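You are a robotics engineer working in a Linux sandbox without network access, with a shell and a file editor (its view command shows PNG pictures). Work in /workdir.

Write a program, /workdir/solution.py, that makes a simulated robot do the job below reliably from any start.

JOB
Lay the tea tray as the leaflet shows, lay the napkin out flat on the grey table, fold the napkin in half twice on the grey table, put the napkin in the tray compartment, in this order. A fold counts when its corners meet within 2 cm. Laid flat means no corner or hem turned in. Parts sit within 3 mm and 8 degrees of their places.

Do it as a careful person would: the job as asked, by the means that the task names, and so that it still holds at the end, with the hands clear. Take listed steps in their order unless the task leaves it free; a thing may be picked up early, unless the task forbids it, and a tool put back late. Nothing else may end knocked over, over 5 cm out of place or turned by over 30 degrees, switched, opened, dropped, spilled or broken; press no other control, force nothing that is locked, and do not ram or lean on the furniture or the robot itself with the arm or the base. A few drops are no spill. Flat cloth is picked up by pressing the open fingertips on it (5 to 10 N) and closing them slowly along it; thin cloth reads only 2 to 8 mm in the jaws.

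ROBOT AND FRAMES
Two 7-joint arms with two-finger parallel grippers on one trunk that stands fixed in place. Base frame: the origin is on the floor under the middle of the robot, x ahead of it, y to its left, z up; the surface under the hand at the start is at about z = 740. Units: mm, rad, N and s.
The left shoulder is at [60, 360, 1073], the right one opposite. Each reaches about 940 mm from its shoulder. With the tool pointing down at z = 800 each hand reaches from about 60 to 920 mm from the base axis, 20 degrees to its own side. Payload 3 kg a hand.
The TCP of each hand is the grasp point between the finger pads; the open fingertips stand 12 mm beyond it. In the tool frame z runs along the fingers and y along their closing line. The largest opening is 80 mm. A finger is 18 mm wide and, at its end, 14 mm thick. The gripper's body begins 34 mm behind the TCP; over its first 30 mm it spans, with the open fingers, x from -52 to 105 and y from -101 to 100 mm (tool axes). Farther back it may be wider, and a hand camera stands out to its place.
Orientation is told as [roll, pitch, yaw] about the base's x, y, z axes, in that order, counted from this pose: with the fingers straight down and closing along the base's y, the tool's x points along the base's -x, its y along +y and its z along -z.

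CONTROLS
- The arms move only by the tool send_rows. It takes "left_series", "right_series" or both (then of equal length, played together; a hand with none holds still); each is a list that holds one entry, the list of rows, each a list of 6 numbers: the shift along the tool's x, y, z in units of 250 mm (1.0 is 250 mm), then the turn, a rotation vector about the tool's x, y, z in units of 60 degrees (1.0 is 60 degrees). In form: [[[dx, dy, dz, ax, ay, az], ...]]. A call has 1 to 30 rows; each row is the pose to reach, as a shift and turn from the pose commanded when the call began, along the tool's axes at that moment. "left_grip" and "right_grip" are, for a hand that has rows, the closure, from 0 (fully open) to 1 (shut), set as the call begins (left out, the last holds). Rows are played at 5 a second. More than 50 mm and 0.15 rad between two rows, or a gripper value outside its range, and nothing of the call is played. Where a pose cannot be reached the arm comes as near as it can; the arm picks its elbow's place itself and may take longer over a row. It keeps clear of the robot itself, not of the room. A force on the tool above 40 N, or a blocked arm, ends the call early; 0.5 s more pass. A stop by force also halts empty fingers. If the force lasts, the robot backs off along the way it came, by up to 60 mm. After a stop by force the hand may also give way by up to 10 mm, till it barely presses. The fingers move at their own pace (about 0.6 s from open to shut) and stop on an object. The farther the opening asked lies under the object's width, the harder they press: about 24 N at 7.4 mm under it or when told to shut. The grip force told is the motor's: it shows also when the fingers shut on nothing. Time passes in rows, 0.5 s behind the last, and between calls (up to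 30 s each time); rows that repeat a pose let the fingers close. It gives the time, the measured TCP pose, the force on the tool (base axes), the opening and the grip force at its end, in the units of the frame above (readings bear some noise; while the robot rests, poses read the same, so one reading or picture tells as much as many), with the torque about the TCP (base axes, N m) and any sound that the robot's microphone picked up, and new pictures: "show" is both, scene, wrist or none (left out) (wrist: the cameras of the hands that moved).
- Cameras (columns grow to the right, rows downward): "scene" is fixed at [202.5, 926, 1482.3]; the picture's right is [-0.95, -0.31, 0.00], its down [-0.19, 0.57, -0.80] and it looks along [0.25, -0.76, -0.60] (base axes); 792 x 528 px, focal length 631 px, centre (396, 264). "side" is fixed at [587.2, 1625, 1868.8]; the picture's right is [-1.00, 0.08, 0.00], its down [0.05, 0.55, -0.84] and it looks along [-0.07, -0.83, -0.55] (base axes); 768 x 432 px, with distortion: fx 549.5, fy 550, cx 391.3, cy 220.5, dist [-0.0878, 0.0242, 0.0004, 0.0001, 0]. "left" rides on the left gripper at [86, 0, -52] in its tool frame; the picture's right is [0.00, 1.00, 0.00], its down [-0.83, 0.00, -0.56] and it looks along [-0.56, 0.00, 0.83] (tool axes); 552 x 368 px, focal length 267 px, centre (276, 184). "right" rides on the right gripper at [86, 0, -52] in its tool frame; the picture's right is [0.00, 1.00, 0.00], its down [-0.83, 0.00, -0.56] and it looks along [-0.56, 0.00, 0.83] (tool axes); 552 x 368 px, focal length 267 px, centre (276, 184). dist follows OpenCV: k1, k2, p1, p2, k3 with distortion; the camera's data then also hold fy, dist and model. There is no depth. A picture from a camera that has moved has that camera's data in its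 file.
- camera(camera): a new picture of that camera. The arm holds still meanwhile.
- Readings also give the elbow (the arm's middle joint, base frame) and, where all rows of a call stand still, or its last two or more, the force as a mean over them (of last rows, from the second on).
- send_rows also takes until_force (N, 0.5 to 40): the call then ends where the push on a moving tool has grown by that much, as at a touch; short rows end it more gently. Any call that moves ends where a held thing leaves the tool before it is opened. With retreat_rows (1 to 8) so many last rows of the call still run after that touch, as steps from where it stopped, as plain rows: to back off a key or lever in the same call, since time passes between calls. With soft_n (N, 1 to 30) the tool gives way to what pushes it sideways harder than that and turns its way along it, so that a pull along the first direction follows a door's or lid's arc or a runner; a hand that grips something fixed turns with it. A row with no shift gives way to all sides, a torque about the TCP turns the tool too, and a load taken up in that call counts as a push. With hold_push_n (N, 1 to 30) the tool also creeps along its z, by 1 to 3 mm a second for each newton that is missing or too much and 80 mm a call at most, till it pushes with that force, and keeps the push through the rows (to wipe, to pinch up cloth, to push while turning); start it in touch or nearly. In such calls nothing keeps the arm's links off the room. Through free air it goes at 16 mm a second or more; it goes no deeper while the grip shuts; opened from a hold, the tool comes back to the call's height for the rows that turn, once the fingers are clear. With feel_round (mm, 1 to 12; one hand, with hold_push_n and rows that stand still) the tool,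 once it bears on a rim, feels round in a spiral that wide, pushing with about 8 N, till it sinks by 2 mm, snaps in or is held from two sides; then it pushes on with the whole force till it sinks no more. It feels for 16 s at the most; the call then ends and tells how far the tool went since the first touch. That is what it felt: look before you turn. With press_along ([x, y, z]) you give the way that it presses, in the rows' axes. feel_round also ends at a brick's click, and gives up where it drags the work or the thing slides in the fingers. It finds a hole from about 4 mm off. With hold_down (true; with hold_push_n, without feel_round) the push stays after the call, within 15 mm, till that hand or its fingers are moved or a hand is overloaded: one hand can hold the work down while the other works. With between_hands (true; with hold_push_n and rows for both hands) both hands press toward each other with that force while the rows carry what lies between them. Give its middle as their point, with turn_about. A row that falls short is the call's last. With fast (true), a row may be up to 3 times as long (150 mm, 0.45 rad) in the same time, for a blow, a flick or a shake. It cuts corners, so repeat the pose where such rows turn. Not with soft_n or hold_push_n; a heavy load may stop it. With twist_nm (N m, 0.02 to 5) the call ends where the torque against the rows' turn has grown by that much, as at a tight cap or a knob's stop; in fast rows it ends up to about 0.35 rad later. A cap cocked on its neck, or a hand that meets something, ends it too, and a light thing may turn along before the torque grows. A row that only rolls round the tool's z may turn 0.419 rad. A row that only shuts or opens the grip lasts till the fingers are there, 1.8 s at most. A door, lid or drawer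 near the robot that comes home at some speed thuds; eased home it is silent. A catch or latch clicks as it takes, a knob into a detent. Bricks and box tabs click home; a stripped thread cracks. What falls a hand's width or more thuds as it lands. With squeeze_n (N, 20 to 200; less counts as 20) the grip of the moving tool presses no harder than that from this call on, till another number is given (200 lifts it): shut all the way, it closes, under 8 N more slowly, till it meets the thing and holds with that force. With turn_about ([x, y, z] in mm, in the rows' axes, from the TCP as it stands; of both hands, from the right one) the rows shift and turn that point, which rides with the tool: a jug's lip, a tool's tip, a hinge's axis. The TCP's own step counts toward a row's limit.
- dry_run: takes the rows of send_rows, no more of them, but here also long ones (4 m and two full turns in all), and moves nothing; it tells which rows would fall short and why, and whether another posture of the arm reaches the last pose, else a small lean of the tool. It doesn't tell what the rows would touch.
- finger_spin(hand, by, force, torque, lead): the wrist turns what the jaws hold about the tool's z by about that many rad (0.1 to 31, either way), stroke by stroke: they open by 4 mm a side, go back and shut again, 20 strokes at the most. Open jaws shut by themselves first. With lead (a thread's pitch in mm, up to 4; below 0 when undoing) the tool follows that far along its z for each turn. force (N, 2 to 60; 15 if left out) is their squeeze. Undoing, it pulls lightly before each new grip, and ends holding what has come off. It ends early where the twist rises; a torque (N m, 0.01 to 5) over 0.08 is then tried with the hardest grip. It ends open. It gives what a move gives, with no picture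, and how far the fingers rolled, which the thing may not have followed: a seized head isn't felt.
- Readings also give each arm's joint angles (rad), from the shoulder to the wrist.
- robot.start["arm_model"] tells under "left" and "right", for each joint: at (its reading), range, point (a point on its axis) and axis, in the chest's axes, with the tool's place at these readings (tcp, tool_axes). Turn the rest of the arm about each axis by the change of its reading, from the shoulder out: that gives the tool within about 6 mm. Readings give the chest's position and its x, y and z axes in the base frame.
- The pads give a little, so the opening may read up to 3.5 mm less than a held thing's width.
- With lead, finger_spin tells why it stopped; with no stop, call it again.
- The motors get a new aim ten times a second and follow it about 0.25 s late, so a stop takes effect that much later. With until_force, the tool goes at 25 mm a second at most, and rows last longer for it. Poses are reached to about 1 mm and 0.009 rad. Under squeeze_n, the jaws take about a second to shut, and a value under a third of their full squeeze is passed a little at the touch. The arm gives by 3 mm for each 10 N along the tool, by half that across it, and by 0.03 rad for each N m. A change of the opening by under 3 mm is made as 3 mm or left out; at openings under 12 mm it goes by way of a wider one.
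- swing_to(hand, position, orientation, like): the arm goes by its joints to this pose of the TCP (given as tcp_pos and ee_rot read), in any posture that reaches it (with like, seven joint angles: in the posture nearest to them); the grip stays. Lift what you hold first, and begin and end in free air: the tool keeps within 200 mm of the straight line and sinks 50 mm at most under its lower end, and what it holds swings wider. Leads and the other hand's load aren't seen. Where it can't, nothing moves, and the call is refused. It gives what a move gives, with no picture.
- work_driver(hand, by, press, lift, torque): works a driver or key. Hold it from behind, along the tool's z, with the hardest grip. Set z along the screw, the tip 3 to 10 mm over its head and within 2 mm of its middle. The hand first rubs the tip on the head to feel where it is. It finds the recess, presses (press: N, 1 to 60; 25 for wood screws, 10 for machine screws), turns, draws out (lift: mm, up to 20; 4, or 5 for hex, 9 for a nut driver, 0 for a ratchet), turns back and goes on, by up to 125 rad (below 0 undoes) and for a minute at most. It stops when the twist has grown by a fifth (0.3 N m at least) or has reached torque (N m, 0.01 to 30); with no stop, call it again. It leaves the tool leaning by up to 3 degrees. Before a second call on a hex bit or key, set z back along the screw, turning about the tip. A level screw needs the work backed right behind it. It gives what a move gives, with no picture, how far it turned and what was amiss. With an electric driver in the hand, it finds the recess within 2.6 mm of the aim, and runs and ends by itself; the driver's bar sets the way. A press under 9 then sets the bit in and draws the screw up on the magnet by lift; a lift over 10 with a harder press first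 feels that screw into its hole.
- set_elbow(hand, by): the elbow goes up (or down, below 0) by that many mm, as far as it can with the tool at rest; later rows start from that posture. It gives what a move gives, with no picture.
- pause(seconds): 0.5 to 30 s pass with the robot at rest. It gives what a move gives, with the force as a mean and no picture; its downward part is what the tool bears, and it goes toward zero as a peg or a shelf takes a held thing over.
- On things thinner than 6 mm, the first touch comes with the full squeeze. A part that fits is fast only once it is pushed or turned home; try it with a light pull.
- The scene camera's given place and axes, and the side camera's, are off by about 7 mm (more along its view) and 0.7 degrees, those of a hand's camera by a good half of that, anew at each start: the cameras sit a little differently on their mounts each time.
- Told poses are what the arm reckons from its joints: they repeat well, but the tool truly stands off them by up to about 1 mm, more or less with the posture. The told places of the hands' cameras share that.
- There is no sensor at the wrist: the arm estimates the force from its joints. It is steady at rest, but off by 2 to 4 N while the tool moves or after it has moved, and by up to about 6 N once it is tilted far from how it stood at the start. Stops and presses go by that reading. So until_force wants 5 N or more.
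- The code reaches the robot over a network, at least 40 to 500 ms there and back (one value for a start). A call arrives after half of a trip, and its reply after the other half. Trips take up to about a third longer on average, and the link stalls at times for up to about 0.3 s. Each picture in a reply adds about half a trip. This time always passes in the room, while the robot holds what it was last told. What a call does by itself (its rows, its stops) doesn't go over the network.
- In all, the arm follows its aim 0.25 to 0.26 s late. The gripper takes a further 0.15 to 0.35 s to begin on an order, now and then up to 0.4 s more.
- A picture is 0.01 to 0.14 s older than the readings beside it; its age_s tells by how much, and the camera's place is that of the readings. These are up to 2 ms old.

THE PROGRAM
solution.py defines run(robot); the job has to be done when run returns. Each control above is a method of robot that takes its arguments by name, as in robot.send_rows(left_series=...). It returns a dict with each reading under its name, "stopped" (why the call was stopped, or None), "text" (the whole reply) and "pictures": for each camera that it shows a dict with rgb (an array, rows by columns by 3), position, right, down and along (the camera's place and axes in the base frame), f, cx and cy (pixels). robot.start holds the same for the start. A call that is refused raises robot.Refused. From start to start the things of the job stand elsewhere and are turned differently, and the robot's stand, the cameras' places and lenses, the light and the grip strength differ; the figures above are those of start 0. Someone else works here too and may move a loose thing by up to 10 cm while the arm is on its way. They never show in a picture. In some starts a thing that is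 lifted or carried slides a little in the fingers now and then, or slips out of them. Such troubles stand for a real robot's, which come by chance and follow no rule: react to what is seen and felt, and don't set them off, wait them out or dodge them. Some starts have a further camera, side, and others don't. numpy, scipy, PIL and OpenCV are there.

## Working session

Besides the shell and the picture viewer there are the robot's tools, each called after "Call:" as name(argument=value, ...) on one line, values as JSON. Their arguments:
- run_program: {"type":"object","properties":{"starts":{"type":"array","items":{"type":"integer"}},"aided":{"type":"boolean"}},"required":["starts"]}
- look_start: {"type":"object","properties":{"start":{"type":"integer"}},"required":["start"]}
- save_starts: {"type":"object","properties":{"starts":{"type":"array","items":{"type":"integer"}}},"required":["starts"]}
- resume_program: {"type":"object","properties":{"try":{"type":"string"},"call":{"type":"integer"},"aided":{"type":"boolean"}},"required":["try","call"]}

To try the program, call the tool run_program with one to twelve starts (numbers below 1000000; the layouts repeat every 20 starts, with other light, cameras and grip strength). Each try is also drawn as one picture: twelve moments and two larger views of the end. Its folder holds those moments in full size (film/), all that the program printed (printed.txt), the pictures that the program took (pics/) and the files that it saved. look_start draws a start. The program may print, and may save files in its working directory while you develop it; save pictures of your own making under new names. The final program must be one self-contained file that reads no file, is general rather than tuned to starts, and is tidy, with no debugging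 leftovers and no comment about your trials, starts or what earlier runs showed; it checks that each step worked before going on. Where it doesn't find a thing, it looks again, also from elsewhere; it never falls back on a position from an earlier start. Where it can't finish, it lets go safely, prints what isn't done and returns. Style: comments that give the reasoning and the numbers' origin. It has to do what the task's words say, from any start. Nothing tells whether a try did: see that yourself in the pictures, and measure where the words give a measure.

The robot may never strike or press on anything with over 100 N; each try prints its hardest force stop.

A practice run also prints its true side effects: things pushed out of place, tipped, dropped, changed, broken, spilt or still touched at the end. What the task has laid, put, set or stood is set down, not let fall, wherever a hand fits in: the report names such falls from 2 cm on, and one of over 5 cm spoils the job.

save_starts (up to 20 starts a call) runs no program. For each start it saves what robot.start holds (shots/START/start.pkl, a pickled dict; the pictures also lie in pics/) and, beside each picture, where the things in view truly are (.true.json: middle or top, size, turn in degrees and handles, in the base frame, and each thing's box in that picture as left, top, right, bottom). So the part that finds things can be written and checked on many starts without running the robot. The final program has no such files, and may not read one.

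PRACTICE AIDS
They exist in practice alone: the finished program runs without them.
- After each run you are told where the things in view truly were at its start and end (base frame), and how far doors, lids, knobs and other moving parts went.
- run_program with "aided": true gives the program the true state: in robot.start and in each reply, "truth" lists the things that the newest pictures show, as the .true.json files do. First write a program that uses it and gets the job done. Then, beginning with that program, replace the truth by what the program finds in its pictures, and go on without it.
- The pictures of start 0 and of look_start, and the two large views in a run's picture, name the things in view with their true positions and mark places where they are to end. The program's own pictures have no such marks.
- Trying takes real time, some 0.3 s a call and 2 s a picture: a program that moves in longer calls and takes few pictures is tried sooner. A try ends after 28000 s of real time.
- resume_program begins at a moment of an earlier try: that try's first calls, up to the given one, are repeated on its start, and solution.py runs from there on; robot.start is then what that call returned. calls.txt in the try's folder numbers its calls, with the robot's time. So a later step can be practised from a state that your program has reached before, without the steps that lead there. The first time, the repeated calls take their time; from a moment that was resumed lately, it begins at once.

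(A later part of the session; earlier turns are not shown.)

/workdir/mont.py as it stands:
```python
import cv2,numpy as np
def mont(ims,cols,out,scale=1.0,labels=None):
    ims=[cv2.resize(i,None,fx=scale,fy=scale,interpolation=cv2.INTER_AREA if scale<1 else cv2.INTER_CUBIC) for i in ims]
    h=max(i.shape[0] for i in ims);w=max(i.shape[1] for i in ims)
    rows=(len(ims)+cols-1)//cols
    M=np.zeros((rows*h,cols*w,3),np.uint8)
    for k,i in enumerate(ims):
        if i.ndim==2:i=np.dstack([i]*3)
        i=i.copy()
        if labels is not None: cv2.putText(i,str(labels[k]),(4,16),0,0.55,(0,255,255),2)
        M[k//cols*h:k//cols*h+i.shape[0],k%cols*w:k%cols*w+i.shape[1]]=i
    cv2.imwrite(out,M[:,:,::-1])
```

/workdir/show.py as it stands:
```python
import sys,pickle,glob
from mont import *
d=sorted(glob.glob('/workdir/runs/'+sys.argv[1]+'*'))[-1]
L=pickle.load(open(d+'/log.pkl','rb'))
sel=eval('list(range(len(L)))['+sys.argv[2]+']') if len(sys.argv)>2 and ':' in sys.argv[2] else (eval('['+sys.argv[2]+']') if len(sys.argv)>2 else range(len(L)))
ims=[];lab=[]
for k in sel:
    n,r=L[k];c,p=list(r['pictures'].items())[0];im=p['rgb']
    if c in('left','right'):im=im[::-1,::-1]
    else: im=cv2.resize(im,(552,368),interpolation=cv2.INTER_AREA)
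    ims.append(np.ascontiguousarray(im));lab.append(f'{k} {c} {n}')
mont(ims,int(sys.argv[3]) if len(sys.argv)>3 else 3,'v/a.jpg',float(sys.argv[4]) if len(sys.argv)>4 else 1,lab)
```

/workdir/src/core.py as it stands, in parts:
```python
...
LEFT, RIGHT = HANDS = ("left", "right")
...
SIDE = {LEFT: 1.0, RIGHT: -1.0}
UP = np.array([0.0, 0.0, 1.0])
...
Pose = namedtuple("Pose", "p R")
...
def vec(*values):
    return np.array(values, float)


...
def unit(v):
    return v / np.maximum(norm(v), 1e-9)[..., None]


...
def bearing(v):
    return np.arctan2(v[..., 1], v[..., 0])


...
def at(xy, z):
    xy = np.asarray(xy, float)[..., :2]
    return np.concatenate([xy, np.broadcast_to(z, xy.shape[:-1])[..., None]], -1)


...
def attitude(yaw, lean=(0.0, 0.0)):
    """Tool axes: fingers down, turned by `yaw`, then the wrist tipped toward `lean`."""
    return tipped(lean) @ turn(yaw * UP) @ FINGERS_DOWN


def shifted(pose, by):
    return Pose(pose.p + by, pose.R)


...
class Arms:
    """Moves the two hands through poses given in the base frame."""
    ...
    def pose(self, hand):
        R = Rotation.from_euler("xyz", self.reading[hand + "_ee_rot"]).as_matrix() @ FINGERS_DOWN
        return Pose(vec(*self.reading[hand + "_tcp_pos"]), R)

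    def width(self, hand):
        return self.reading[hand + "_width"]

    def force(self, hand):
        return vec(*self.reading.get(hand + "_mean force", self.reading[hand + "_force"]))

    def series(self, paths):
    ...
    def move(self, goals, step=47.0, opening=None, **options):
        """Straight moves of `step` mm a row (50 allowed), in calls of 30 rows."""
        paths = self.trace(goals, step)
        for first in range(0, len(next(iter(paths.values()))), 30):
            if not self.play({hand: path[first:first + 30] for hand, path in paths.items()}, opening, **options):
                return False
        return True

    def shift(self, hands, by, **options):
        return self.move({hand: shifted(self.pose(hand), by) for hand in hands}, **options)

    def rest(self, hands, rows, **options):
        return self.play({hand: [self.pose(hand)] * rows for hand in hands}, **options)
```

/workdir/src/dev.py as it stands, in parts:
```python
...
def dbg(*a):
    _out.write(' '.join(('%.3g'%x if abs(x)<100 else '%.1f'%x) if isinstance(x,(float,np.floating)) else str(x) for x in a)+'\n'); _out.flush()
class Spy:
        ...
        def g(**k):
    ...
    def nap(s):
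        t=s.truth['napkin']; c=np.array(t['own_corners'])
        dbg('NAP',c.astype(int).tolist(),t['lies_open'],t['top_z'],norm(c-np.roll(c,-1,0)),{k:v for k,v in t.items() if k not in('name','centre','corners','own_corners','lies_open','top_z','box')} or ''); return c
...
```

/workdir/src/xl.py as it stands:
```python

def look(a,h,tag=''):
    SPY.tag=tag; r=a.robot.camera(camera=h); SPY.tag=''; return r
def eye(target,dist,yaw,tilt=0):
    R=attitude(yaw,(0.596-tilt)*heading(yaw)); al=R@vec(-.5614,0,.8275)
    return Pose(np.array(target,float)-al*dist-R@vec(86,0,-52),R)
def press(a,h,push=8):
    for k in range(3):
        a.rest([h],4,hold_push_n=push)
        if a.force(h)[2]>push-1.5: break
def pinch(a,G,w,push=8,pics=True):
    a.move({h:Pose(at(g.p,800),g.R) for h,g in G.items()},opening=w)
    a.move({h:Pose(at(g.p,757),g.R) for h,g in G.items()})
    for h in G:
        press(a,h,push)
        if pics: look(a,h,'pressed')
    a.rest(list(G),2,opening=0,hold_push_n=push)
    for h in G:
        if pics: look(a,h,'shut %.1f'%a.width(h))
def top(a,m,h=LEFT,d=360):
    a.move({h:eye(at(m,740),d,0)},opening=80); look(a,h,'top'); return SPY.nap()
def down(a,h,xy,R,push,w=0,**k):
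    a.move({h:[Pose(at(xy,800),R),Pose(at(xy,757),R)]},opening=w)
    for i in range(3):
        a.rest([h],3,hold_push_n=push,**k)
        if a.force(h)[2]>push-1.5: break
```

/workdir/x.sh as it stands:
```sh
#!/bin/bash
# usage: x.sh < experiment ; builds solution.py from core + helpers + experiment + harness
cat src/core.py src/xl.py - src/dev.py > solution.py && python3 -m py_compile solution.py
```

View /workdir/v/a.jpg

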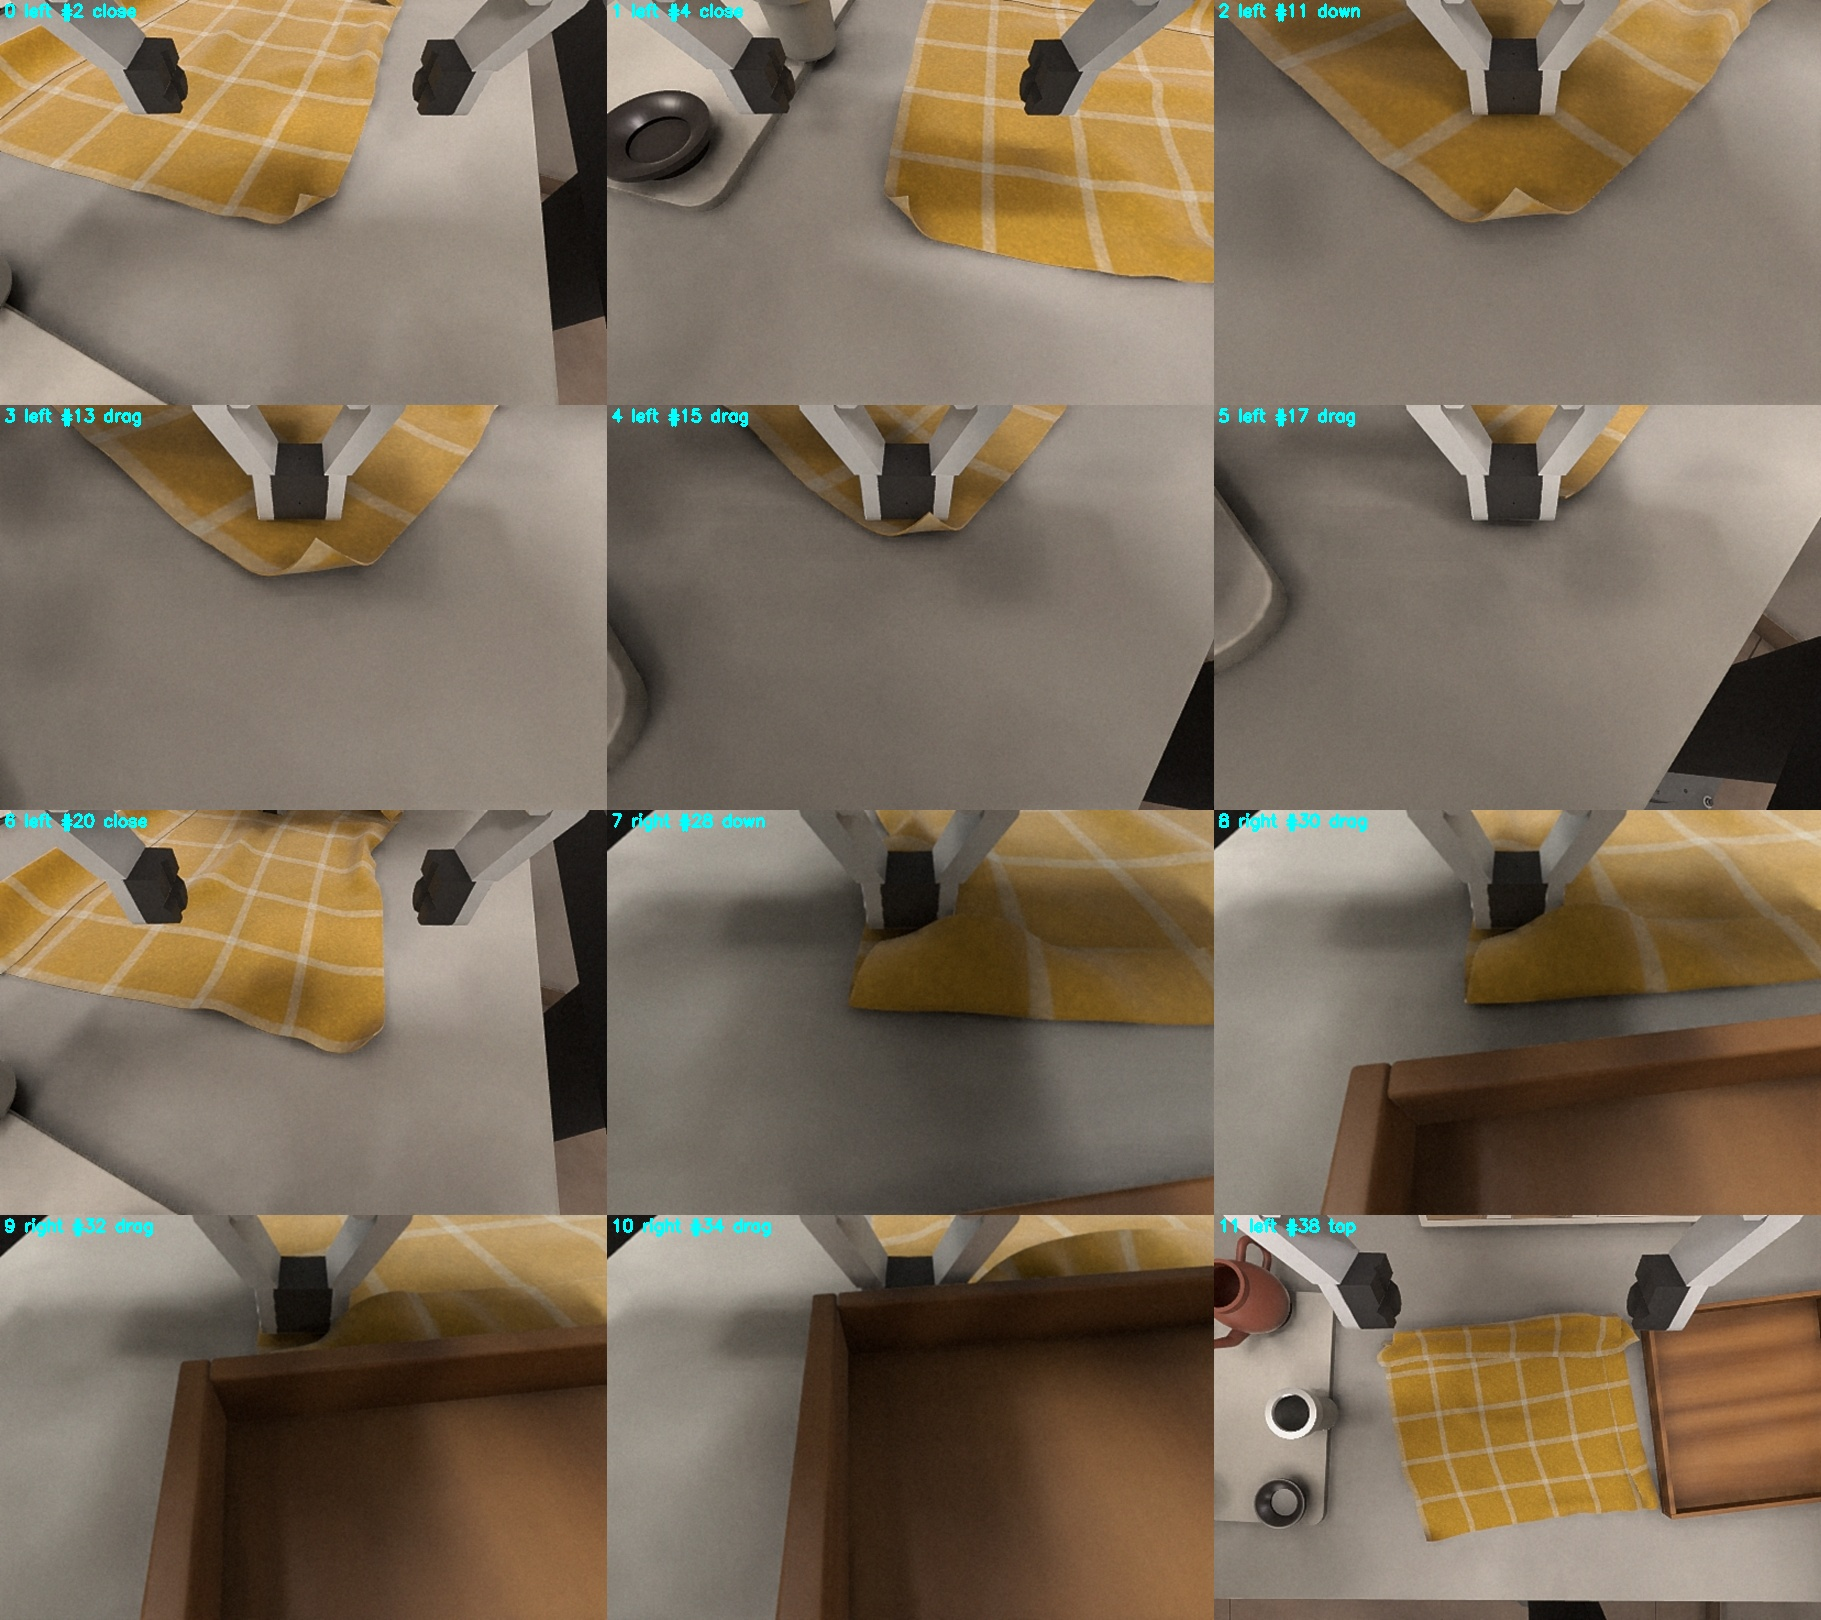

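```bash
cd /workdir && ./x.sh <<'EOF'
def run(robot):
    a=Arms(robot)
    o=unit(vec(-0.85,0.53)); R=attitude(bearing(-o))
    for T,F in ((0.5,6),(8,6),(3,25)):
        look(a,LEFT); c=SPY.nap()[1,:2]
        a.move({LEFT:[Pose(at(c-o*22,790),R),Pose(at(c-o*22,757.5),R)]},opening=0)
        a.move({LEFT:Pose(at(c+o*5,757.5),R)},step=10); look(a,LEFT,'over'); SPY.nap()
        press(a,LEFT,F); a.rest([LEFT],int(min(30,T*5))+1,hold_push_n=F); look(a,LEFT,'pressed'); SPY.nap()
        a.shift([LEFT],vec(20,-12,30)); look(a,LEFT,'up'); SPY.nap()
EOF
```

```text
(no output)
```

Call:
resume_program(try="019_start3", call=119, aided=true)

```text
start 3: the program ran to its end; ended at 167 s after 18 calls; force stops 0; side effects: te napkin is still touched; picture: runs/020_start3/film.png
truly, at the start (base frame, mm): tea tray middle [483.0, -212.0, 752.0], turned -173.0 degrees; clay teapot middle [591.0, 406.0, 779.0], turned -15.0 degrees; tea infuser middle [464.0, 343.0, 773.0], turned 162.0 degrees; teapot lid middle [561.0, 522.0, 761.0], turned -18.0 degrees; cup saucer middle [360.0, 383.0, 756.0], turned 175.0 degrees; tea cup middle [359.0, 509.0, 769.0], turned 139.0 degrees; napkin middle [467.0, 115.0, 760.0], its own corners [[383.0, 98.0, 741.0], [424.0, 194.0, 741.0], [499.0, 193.0, 741.0], [505.0, 2.0, 741.0]], 25% lying open; grey table top [585.0, 58.0, 740.0], turned 90.0 degrees; tray compartment top [476.0, -158.0, 748.0], turned -173.0 degrees; leaflet middle [790.0, 18.0, 873.0], turned -89.0 degrees
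truly, at the end (base frame, mm): tea tray middle [483.0, -212.0, 752.0], turned -173.0 degrees; clay teapot middle [591.0, 406.0, 779.0], turned -15.0 degrees; tea infuser middle [464.0, 343.0, 773.0], turned 162.0 degrees; teapot lid middle [561.0, 522.0, 761.0], turned -18.0 degrees; cup saucer middle [360.0, 383.0, 756.0], turned 175.0 degrees; tea cup middle [359.0, 509.0, 769.0], turned 139.0 degrees; napkin middle [480.0, 120.0, 743.0], its own corners [[525.0, 285.0, 742.0], [311.0, 257.0, 740.0], [359.0, 9.0, 742.0], [559.0, -25.0, 752.0]], 67% lying open; grey table top [585.0, 58.0, 740.0], turned 90.0 degrees; tray compartment top [476.0, -158.0, 748.0], turned -173.0 degrees; white parts board middle [473.0, 427.0, 744.0], turned -93.0 degrees; leaflet middle [790.0, 18.0, 873.0], turned -89.0 degrees
ments, **options)
                   ~~~~~~~~~~~~~~~~~~~~^^^^^^^^^^^^^^^^^^^^^^^^
  File "solution.py", line 225, in g
    try: r=f(**k)
           ~^^^^^
           ~~~~~~~~~~~~^^
Refused: the rows must be a list of 1 to 30 entries
```

```bash
cd /workdir && cat runs/020_start3/out.txt | grep -v camera | cut -c1-220; python3 show.py 020_start3 0: 4 0.8
```

```text
NAP [[525, 285, 742], [318, 254, 755], [359, 9, 742], [559, -25, 752]] 0.67 765.0 [209.7 248.7 203.1 312. ] 
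  #2 send_rows {'left_grip': 1.0}  L[337.2,242.6,757.7][-0.0,0.0,-0.55] w0.0 F[0.4,2.1,1.7] t152.7   rt7 
  #3 send_rows   L[313.7,256.1,757.5][0.0,-0.0,-0.56] w0.0 F[1.3,2.1,2.4] t153.9   rt10 
NAP [[525, 285, 742], [311, 257, 744], [359, 9, 742], [559, -25, 752]] 0.67 765.0 [215.8 252.6 203.1 312. ] 
  #5 send_rows {'hold_push_n': 6}  L[313.0,255.9,754.9][0.0,-0.0,-0.56] w0.0 F[0.65,1.66,2.1] t155.5   rt15 
  #6 send_rows {'hold_push_n': 6}  L[313.6,256.0,753.4][0.0,-0.0,-0.56] w0.0 F[-1.03,1.48,3.89] t156.9   rt18 
  #7 send_rows {'hold_push_n': 6}  L[313.4,256.0,753.6][0.0,-0.0,-0.56] w0.0 F[-1.95,2.01,6.52] t158.4   rt21 
  #8 send_rows {'hold_push_n': 6}  L[313.7,255.9,753.3][0.0,-0.0,-0.56] w0.0 F[-1.32,0.67,6.18] t159.6   rt24 
NAP [[525, 285, 742], [311, 257, 740], [359, 9, 742], [559, -25, 752]] 0.67 765.0 [215.8 252.6 203.1 312. ] 
  #10 send_rows   L[333.7,244.2,782.0][0.0,-0.0,-0.56] w0.0 F[0.7,-0.9,-0.5] t160.6   rt27 
NAP [[525, 285, 742], [317, 254, 754], [359, 9, 742], [559, -25, 752]] 0.67 765.0 [210.6 248.9 203.1 312. ] 
NAP [[525, 285, 742], [317, 254, 754], [359, 9, 742], [559, -25, 752]] 0.67 765.0 [210.6 248.9 203.1 312. ] 
  #13 send_rows {'left_grip': 1.0}  L[335.5,242.9,758.1][-0.0,-0.0,-0.55] w0.0 F[-0.5,1.4,1.1] t162.2   rt32 
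  #14 send_rows   L[313.3,256.1,757.0][-0.0,-0.0,-0.56] w0.0 F[0.0,2.0,0.1] t163.5   rt35 
NAP [[525, 285, 742], [311, 257, 744], [359, 9, 742], [559, -25, 752]] 0.67 765.0 [215.8 252.6 203.1 312. ] 
  #16 send_rows {'hold_push_n': 6}  L[313.2,256.2,753.6][0.0,-0.0,-0.56] w0.0 F[-1.12,0.61,3.04] t165.1   rt40 
  #17 send_rows {'hold_push_n': 6}  L[312.9,256.1,753.7][0.0,-0.0,-0.56] w0.0 F[-1.19,1.4,5.63] t166.5   rt45 
  #18 send_rows REFUSED the rows must be a list of 1 to 30 entries
Traceback (most recent call last):
  File "solution.py", line 251, in run
    try: _run(SPY)
         ~~~~^^^^^
  File "solution.py", line 204, in run
    press(a,LEFT,F); a.rest([LEFT],int(min(30,T*5))+1,hold_push_n=F); look(a,LEFT,'pressed'); SPY.nap()
                     ~~~~~~^^^^^^^^^^^^^^^^^^^^^^^^^^^^^^^^^^^^^^^^^
  File "solution.py", line 170, in rest
    return self.play({hand: [self.pose(hand)] * rows for hand in hands}, **options)
           ~~~~~~~~~^^^^^^^^^^^^^^^^^^^^^^^^^^^^^^^^^^^^^^^^^^^^^^^^^^^^^^^^^^^^^^^
  File "solution.py", line 145, in play
    self.reading = self.robot.send_rows(**arguments, **options)
                   ~~~~~~~~~~~~~~~~~~~~^^^^^^^^^^^^^^^^^^^^^^^^
  File "solution.py", line 225, in g
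    try: r=f(**k)
           ~^^^^^
Refused: the rows must be a list of 1 to 30 entries
```

View /workdir/v/a.jpg

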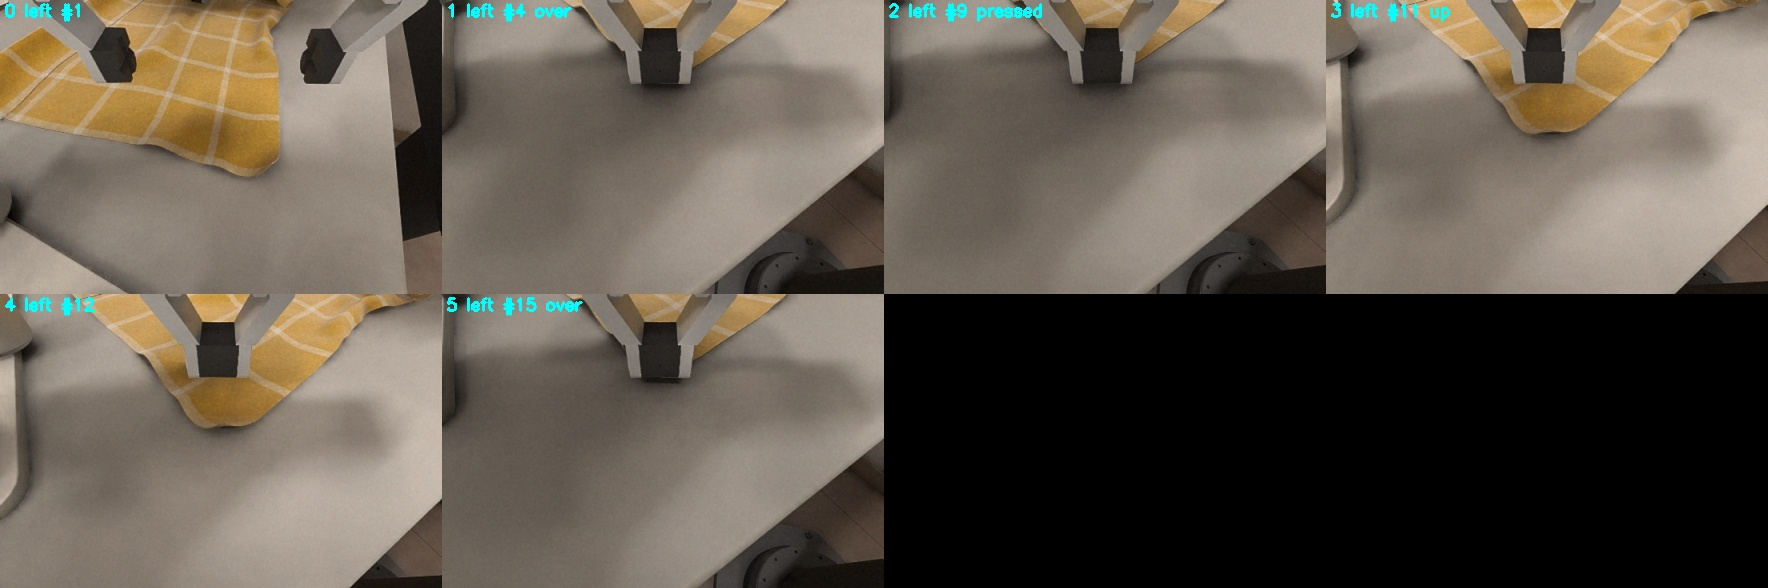

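```bash
cd /workdir
./x.sh <<'EOF'
def run(robot):
    a=Arms(robot)
    look(a,LEFT); SPY.nap()
    ym=103
    G={LEFT:Pose(vec(326,ym,757),attitude(0,(-0.0,0))),RIGHT:Pose(vec(586,ym-4,757),attitude(np.pi,(0,0)))}
    a.move({h:shifted(g,UP*120) for h,g in G.items()})
    pinch(a,G,44)
    SPY.nap()
    a.shift(HANDS,vec(0,0,80),step=20); look(a,LEFT,'half');SPY.nap()
    a.shift(HANDS,vec(0,0,90),step=20); look(a,LEFT,'up');SPY.nap()
    a.shift(HANDS,vec(0,110,0),step=20); a.rest(HANDS,3); look(a,LEFT,'up');look(a,'scene');SPY.nap()
    P={h:a.pose(h) for h in HANDS}
    a.move({h:[shifted(P[h],vec(0,-50,-35)),shifted(P[h],vec(0,-190,-166))] for h in HANDS},step=20); look(a,LEFT,'laid');SPY.nap()
    a.rest(HANDS,2,opening=40)
    a.shift(HANDS,vec(0,0,60))
    a.move({RIGHT:Pose(vec(450,-300,980),attitude(1.5)),LEFT:Pose(vec(450,200,950),attitude(0))})
    top(a,(450,100))
EOF
```

```text
(no output)
```

Call:
resume_program(try="012_start3", call=64, aided=true)

```text
start 3: the program ran to its end; ended at 119 s after 27 calls; force stops 1, the hardest at 40 N; side effects: none; picture: runs/021_start3/film.png
truly, at the start (base frame, mm): tea tray middle [483.0, -212.0, 752.0], turned -173.0 degrees; clay teapot middle [591.0, 406.0, 779.0], turned -15.0 degrees; tea infuser middle [464.0, 343.0, 773.0], turned 162.0 degrees; teapot lid middle [561.0, 522.0, 761.0], turned -18.0 degrees; cup saucer middle [360.0, 383.0, 756.0], turned 175.0 degrees; tea cup middle [359.0, 509.0, 769.0], turned 139.0 degrees; napkin middle [467.0, 115.0, 760.0], its own corners [[383.0, 98.0, 741.0], [424.0, 194.0, 741.0], [499.0, 193.0, 741.0], [505.0, 2.0, 741.0]], 25% lying open; grey table top [585.0, 58.0, 740.0], turned 90.0 degrees; tray compartment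 top [476.0, -158.0, 748.0], turned -173.0 degrees; leaflet middle [790.0, 18.0, 873.0], turned -89.0 degrees
truly, at the end (base frame, mm): tea tray middle [483.0, -212.0, 752.0], turned -173.0 degrees; clay teapot middle [591.0, 406.0, 779.0], turned -15.0 degrees; tea infuser middle [464.0, 343.0, 773.0], turned 162.0 degrees; teapot lid middle [561.0, 522.0, 761.0], turned -18.0 degrees; cup saucer middle [360.0, 383.0, 756.0], turned 175.0 degrees; tea cup middle [359.0, 509.0, 769.0], turned 139.0 degrees; napkin middle [459.0, 97.0, 742.0], its own corners [[299.0, 168.0, 741.0], [617.0, 161.0, 741.0], [609.0, 185.0, 752.0], [291.0, 161.0, 741.0]], 50% lying open; grey table top [585.0, 58.0, 740.0], turned 90.0 degrees; tray compartment top [476.0, -158.0, 748.0], turned -173.0 degrees; leaflet middle [790.0, 18.0, 873.0], turned -89.0 degrees; white parts board middle [473.0, 427.0, 744.0], turned -93.0 degrees
```

```bash
cd /workdir && cat runs/021_start3/out.txt | grep -v camera | cut -c1-260; python3 show.py 021_start3 0: 4 0.85
```

```text
NAP [[298, 254, 741], [587, 223, 741], [599, -21, 753], [318, -50, 741]] 0.82 771.0 [290.7 244.6 282.7 304.7] 
  #2 send_rows   L[325.8,103.5,878.2][-0.0,0.01,0.0] w44.5 F[0.6,1.2,0.1] R[586.2,98.1,876.2][0.0,-0.0,3.14] w44.1 F[-0.5,-0.2,0.1] t87.8   rt4 
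  #3 send_rows {'left_grip': 0.44999999999999996, 'right_grip': 0.44999999999999996}  L[326.9,102.4,799.6][0.0,-0.0,0.0] w44.5 F[0.1,0.4,0.4] R[586.5,99.5,800.0][-0.0,-0.0,3.14] w44.1 F[0.4,-0.8,-0.5] t89.0   rt5 
  #4 send_rows   L[324.7,102.9,757.3][-0.0,0.0,0.0] w44.5 F[-2.3,0.6,0.1] R[586.2,98.6,756.8][0.0,0.0,3.14] w44.1 F[-0.4,-1.4,0.9] t90.6   rt8 
  #5 send_rows {'hold_push_n': 8}  L[326.1,101.9,753.8][0.0,0.0,0.0] w43.3 F[-2.21,1.24,6.83] t92.4 stopped in row 4 (left hand): the force on the tool passed its limit at 40 N (the readings are from after the stop); the commanded pose is now the measured one 
  #7 send_rows {'hold_push_n': 8}  R[587.2,99.2,753.4][0.0,0.01,3.14] w44.1 F[-1.06,-0.75,4.82] t94.1   rt18 
  #8 send_rows {'hold_push_n': 8}  R[587.2,99.2,753.4][0.0,0.01,3.14] w44.1 F[-1.67,-0.44,7.75] t95.5   rt21 
  #10 send_rows {'left_grip': 1.0, 'right_grip': 1.0, 'hold_push_n': 8}  L[326.5,101.6,753.8][0.0,-0.0,0.0] w1.9 F[-0.75,1.82,8.05] R[587.7,99.2,753.4][-0.0,0.01,3.14] w1.5 F[-0.69,-1.58,8.19] t98.9   rt30 
NAP [[296, 242, 741], [597, 219, 740], [612, -18, 741], [307, -40, 741]] 0.8 758.0 [301.9 237.5 305.8 282.2] 
  #13 send_rows   L[325.8,102.6,831.1][0.0,-0.0,0.0] w1.9 F[-1.5,0.5,1.4] R[586.9,99.1,829.0][0.01,0.0,3.14] w1.5 F[0.1,-1.8,-0.2] t101.7   rt39 
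NAP [[300, 212, 741], [621, 185, 741], [611, 6, 741], [301, 1, 741]] 0.6 831.0 [322.1 179.3 310.  211. ] 
  #15 send_rows   L[325.7,102.5,921.5][0.0,-0.0,0.0] w1.9 F[1.2,0.1,0.3] R[586.3,98.6,918.3][0.01,0.0,3.14] w1.5 F[-0.7,-0.1,-0.1] t103.7   rt45 
NAP [[298, 98, 763], [599, 92, 776], [610, 107, 751], [295, 88, 768]] 0.11 921.0 [301.3  31.2 316.   11.6] 
  #17 send_rows   L[326.5,212.3,921.3][0.0,-0.0,0.0] w1.9 F[-1.9,-0.7,0.5] R[586.1,209.2,917.8][0.0,0.0,3.14] w1.5 F[0.0,-1.9,-0.6] t105.9   rt55 
  #18 send_rows   L[326.5,212.3,921.3][0.0,-0.0,0.0] w1.9 F[-1.86,-0.68,0.52] R[586.2,208.0,918.9][0.0,0.0,3.14] w1.5 F[0.54,-1.26,-0.21] t107.2   rt59 
NAP [[301, 225, 763], [600, 202, 776], [611, 218, 752], [294, 205, 769]] 0.11 922.0 [300.2  30.9 317.7  22. ] 
  #21 send_rows   L[325.6,21.6,756.3][0.0,-0.0,-0.0] w1.9 F[-1.3,3.0,2.3] R[585.8,18.4,754.3][-0.0,0.01,3.14] w1.5 F[0.7,-0.8,2.1] t111.0   rt78 
NAP [[301, 169, 741], [619, 146, 741], [615, 170, 754], [293, 162, 741]] 0.49 757.0 [318.8  27.6 322.4  10.6] 
  #23 send_rows {'left_grip': 0.5, 'right_grip': 0.5}  L[325.7,22.0,755.9][0.0,-0.0,0.0] w39.9 F[-1.89,2.12,1.57] R[586.3,18.2,753.9][-0.0,-0.0,3.14] w39.5 F[-0.05,-1.54,2.89] t112.8   rt86 
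  #24 send_rows   L[325.9,22.4,816.0][0.0,-0.0,-0.0] w39.9 F[-2.7,-0.4,0.9] R[585.5,18.1,813.8][0.0,-0.0,3.14] w39.5 F[0.4,0.2,1.7] t114.0   rt89 
  #25 send_rows   L[449.5,200.5,949.5][0.0,-0.0,-0.0] w39.9 F[-2.4,-1.1,-0.9] R[449.3,-299.4,979.5][-0.01,0.0,1.5] w39.5 F[0.0,0.4,0.1] t117.0   rt92 
  #26 send_rows {'left_grip': 0.0}  L[493.1,99.5,1008.9][-0.0,0.6,0.0] w79.8 F[0.4,-1.0,1.1] t118.8   rt93 
NAP [[299, 168, 741], [617, 161, 741], [609, 185, 752], [291, 161, 741]] 0.5 757.0 [318.1  27.6 319.1  10.6] 
```

View /workdir/v/a.jpg

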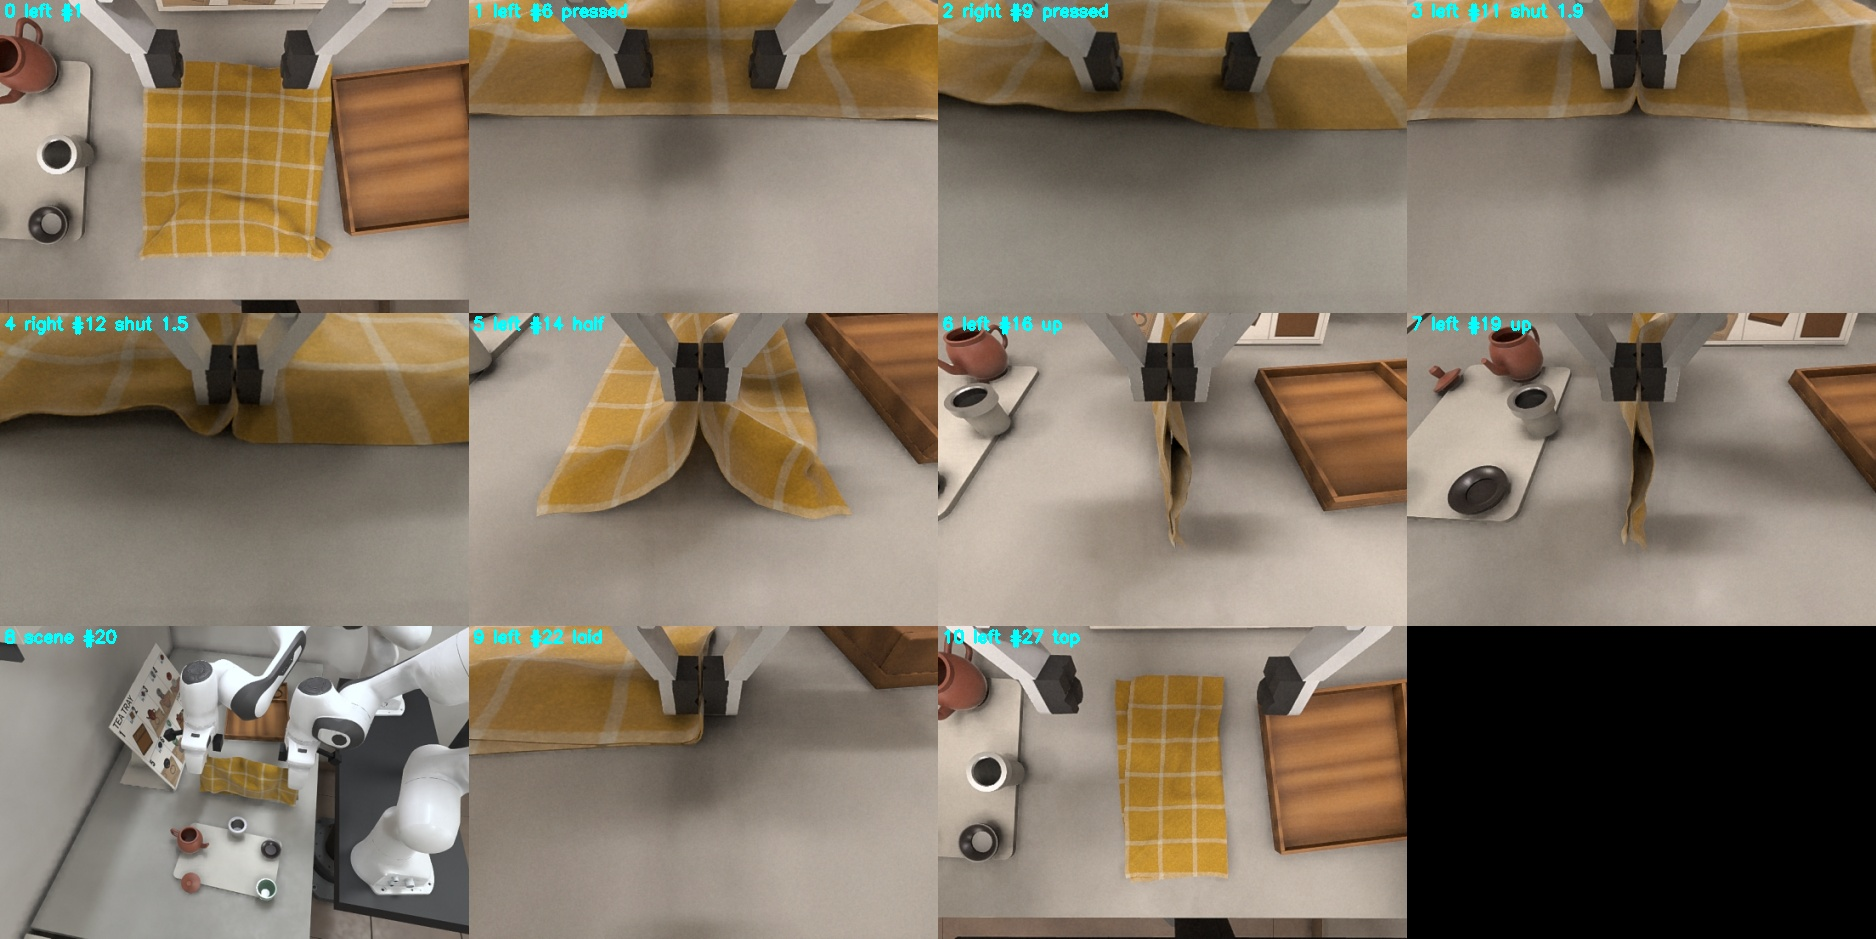

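```bash
cd /workdir
cat >> src/xl.py <<'EOF'
def pinch(a,G,w,push=8,pics=True,z0=753.6):
    dz={h:(12*abs(g.R[2,2])+9*abs(g.R[2,0])-12) for h,g in G.items()}
    a.move({h:[Pose(at(g.p,800),g.R),Pose(at(g.p,z0+4+dz[h]),g.R)] for h,g in G.items()},opening=w)
    a.move({h:Pose(at(g.p,z0-2+dz[h]),g.R) for h,g in G.items()},step=2)
    a.rest(list(G),3,hold_push_n=push)
    for h in G:
        if a.force(h)[2]<push-2.5: press(a,h,push)
        if pics: look(a,h,'pressed')
    a.rest(list(G),2,opening=0,hold_push_n=push)
    for h in G:
        if pics: look(a,h,'shut %.1f'%a.width(h))
def dry(a,G):
    r=a.robot.dry_run(**a.series({h:g if isinstance(g,list) else [g] for h,g in G.items()})); return not any('short' in k for k in r)
EOF
./x.sh <<'EOF'
def run(robot):
    a=Arms(robot)
    def GG(sp,lean,z=757): return {h:Pose(vec(455,85+SIDE[h]*sp/2,z),attitude(-SIDE[h]*np.pi/2,(0,SIDE[h]*lean))) for h in HANDS}
    a.move(GG(260,0,880))
    best=None
    for lean in (0,0.1,0.2,0.3):
        r=a.robot.dry_run(**a.series({h:[GG(sp,lean,760)[h] for sp in range(220,50,-10)] for h in HANDS})); dbg(lean,r['text'])
    for lean in (0,0.1,0.15,0.2,0.25):
        if dry(a,GG(124,lean)): break
    G=GG(124,lean)
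    pinch(a,G,44)
    SPY.nap()
    a.shift(HANDS,vec(0,0,170),step=30); look(a,LEFT,'up');SPY.nap()
    a.shift(HANDS,vec(110,0,0),step=20); look(a,RIGHT,'up');look(a,'scene');SPY.nap()
    P={h:a.pose(h) for h in HANDS}
    a.move({h:[shifted(P[h],vec(-50,0,-35)),shifted(P[h],vec(-190,0,-163))] for h in HANDS},step=20); look(a,LEFT,'laid');SPY.nap()
    a.rest(HANDS,2,opening=40)
    a.shift(HANDS,vec(0,0,60))
    a.move({RIGHT:Pose(vec(450,-300,980),attitude(1.5)),LEFT:Pose(vec(450,200,950),attitude(-1))})
    top(a,(450,100),d=260)
EOF
```

```text
(no output)
```

Call:
resume_program(try="021_start3", call=90, aided=true)

```text
start 3: the program ran to its end; ended at 148 s after 26 calls; force stops 1, the hardest at 40 N; side effects: none; picture: runs/022_start3/film.png
truly, at the start (base frame, mm): tea tray middle [483.0, -212.0, 752.0], turned -173.0 degrees; clay teapot middle [591.0, 406.0, 779.0], turned -15.0 degrees; tea infuser middle [464.0, 343.0, 773.0], turned 162.0 degrees; teapot lid middle [561.0, 522.0, 761.0], turned -18.0 degrees; cup saucer middle [360.0, 383.0, 756.0], turned 175.0 degrees; tea cup middle [359.0, 509.0, 769.0], turned 139.0 degrees; napkin middle [467.0, 115.0, 760.0], its own corners [[383.0, 98.0, 741.0], [424.0, 194.0, 741.0], [499.0, 193.0, 741.0], [505.0, 2.0, 741.0]], 25% lying open; grey table top [585.0, 58.0, 740.0], turned 90.0 degrees; tray compartment top [476.0, -158.0, 748.0], turned -173.0 degrees; leaflet middle [790.0, 18.0, 873.0], turned -89.0 degrees
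truly, at the end (base frame, mm): tea tray middle [483.0, -212.0, 752.0], turned -173.0 degrees; clay teapot middle [591.0, 406.0, 779.0], turned -15.0 degrees; tea infuser middle [464.0, 343.0, 773.0], turned 162.0 degrees; teapot lid middle [561.0, 522.0, 761.0], turned -18.0 degrees; cup saucer middle [360.0, 383.0, 756.0], turned 175.0 degrees; tea cup middle [359.0, 509.0, 769.0], turned 139.0 degrees; napkin middle [436.0, 98.0, 745.0], its own corners [[484.0, 176.0, 741.0], [525.0, 163.0, 743.0], [523.0, 180.0, 750.0], [518.0, 155.0, 740.0]], 26% lying open; grey table top [585.0, 58.0, 740.0], turned 90.0 degrees; tray compartment top [476.0, -158.0, 748.0], turned -173.0 degrees; leaflet middle [790.0, 18.0, 873.0], turned -89.0 degrees; white parts board middle [473.0, 427.0, 744.0], turned -93.0 degrees
```

```bash
cd /workdir && cat runs/022_start3/out.txt | grep -v camera | cut -c1-420; python3 show.py 022_start3 0: 4 0.85
```

```text
  #1 send_rows   L[454.0,215.7,880.5][-0.0,-0.0,-1.57] w79.8 F[-0.9,1.3,1.2] R[454.0,-44.4,881.6][0.0,-0.0,1.57] w39.5 F[-0.3,-0.5,-0.4] t122.4   rt4 
  #2 dry_run    {'every row is in reach': ''} rt5 
0 every row is in reach
  #3 dry_run    {'every row is in reach': ''} rt5 
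0.1 every row is in reach
  #4 dry_run    {'every row is in reach': ''} rt5 
0.2 every row is in reach
  #5 dry_run    {'every row is in reach': ''} rt6 
0.3 every row is in reach
  #6 dry_run    {'every row is in reach': ''} rt6 
  #7 send_rows {'left_grip': 0.44999999999999996, 'right_grip': 0.44999999999999996}  L[456.2,147.5,757.1][0.0,0.0,-1.57] w43.7 F[-0.1,-0.4,1.3] R[454.9,22.9,757.3][0.0,-0.0,1.57] w43.7 F[-0.4,-1.5,1.1] t125.2   rt11 
  #8 send_rows   L[455.2,146.4,754.0][0.0,0.0,-1.57] w44.1 F[-0.8,1.6,6.0] R[454.6,23.5,753.9][-0.0,0.0,1.57] w43.7 F[0.5,-2.0,5.2] t126.4   rt15 
  #9 send_rows {'hold_push_n': 8}  L[455.0,146.2,754.0][0.0,0.0,-1.57] w43.7 F[-0.76,2.28,7.63] R[454.8,23.8,753.8][-0.0,0.0,1.57] w43.7 F[0.06,-2.49,7.49] t127.7   rt18 
  #12 send_rows {'left_grip': 1.0, 'right_grip': 1.0, 'hold_push_n': 8}  L[454.8,145.9,754.1][0.0,0.0,-1.57] w2.7 F[-0.89,2.91,7.03] R[455.4,24.1,753.8][-0.0,-0.0,1.56] w2.3 F[0.56,-0.85,8.55] t131.1   rt33 
NAP [[320, 170, 741], [599, 164, 741], [595, 184, 752], [311, 165, 741]] 0.44 762.0 [279.1  23.2 284.8  10.3] 
  #15 send_rows   L[454.7,146.6,921.4][-0.0,-0.0,-1.57] w2.7 F[-1.0,0.0,1.3] R[455.3,24.4,920.0][0.0,0.0,1.57] w2.3 F[0.4,0.0,0.9] t134.2   rt51 
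NAP [[451, 178, 784], [463, 165, 771], [477, 173, 762], [459, 162, 762]] 0.06 924.0 [22.  18.5 21.1 28.4] 
  #17 send_rows   L[565.4,147.2,921.2][-0.0,-0.0,-1.57] w2.7 F[-1.0,-0.5,1.2] R[565.3,24.0,920.2][0.0,0.0,1.57] w2.3 F[-0.4,1.1,-0.8] t136.4   rt61 
NAP [[555, 179, 784], [571, 165, 771], [585, 173, 762], [567, 162, 762]] 0.06 924.0 [24.9 18.5 21.1 30.3] 
  #20 send_rows   L[375.5,147.1,759.1][-0.0,-0.0,-1.57] w2.7 F[-0.4,0.2,3.5] R[375.5,24.9,756.7][0.0,0.0,1.57] w2.3 F[0.3,0.5,1.2] t140.2   rt81 
NAP [[483, 176, 741], [523, 162, 743], [521, 179, 750], [517, 155, 740]] 0.26 765.0 [42.4 18.5 26.3 40. ] 
  #22 send_rows {'left_grip': 0.5, 'right_grip': 0.5}  L[375.1,147.8,758.3][-0.0,-0.0,-1.57] w39.5 F[-1.82,1.18,2.9] R[375.4,25.1,756.8][0.0,0.0,1.57] w40.3 F[0.5,-0.47,0.7] t141.9   rt88 
  #23 send_rows   L[375.7,148.1,818.2][-0.0,-0.0,-1.57] w39.5 F[1.0,-0.4,0.6] R[376.2,24.5,816.3][0.0,0.0,1.57] w40.3 F[0.4,-1.3,-0.3] t142.9   rt92 
  #24 send_rows   L[449.7,199.2,950.7][0.01,0.0,-1.0] w39.5 F[-2.1,0.6,1.0] R[447.8,-299.8,980.5][-0.0,-0.0,1.5] w40.3 F[0.1,-0.6,0.1] t145.3   rt93 
  #25 send_rows {'left_grip': 0.0}  L[490.8,99.1,908.7][-0.0,0.6,-0.0] w79.4 F[-0.5,0.7,0.2] t147.9   rt97 
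NAP [[484, 176, 741], [525, 163, 743], [523, 180, 750], [518, 155, 740]] 0.26 769.0 [43.1 18.5 27.4 40. ] 
```

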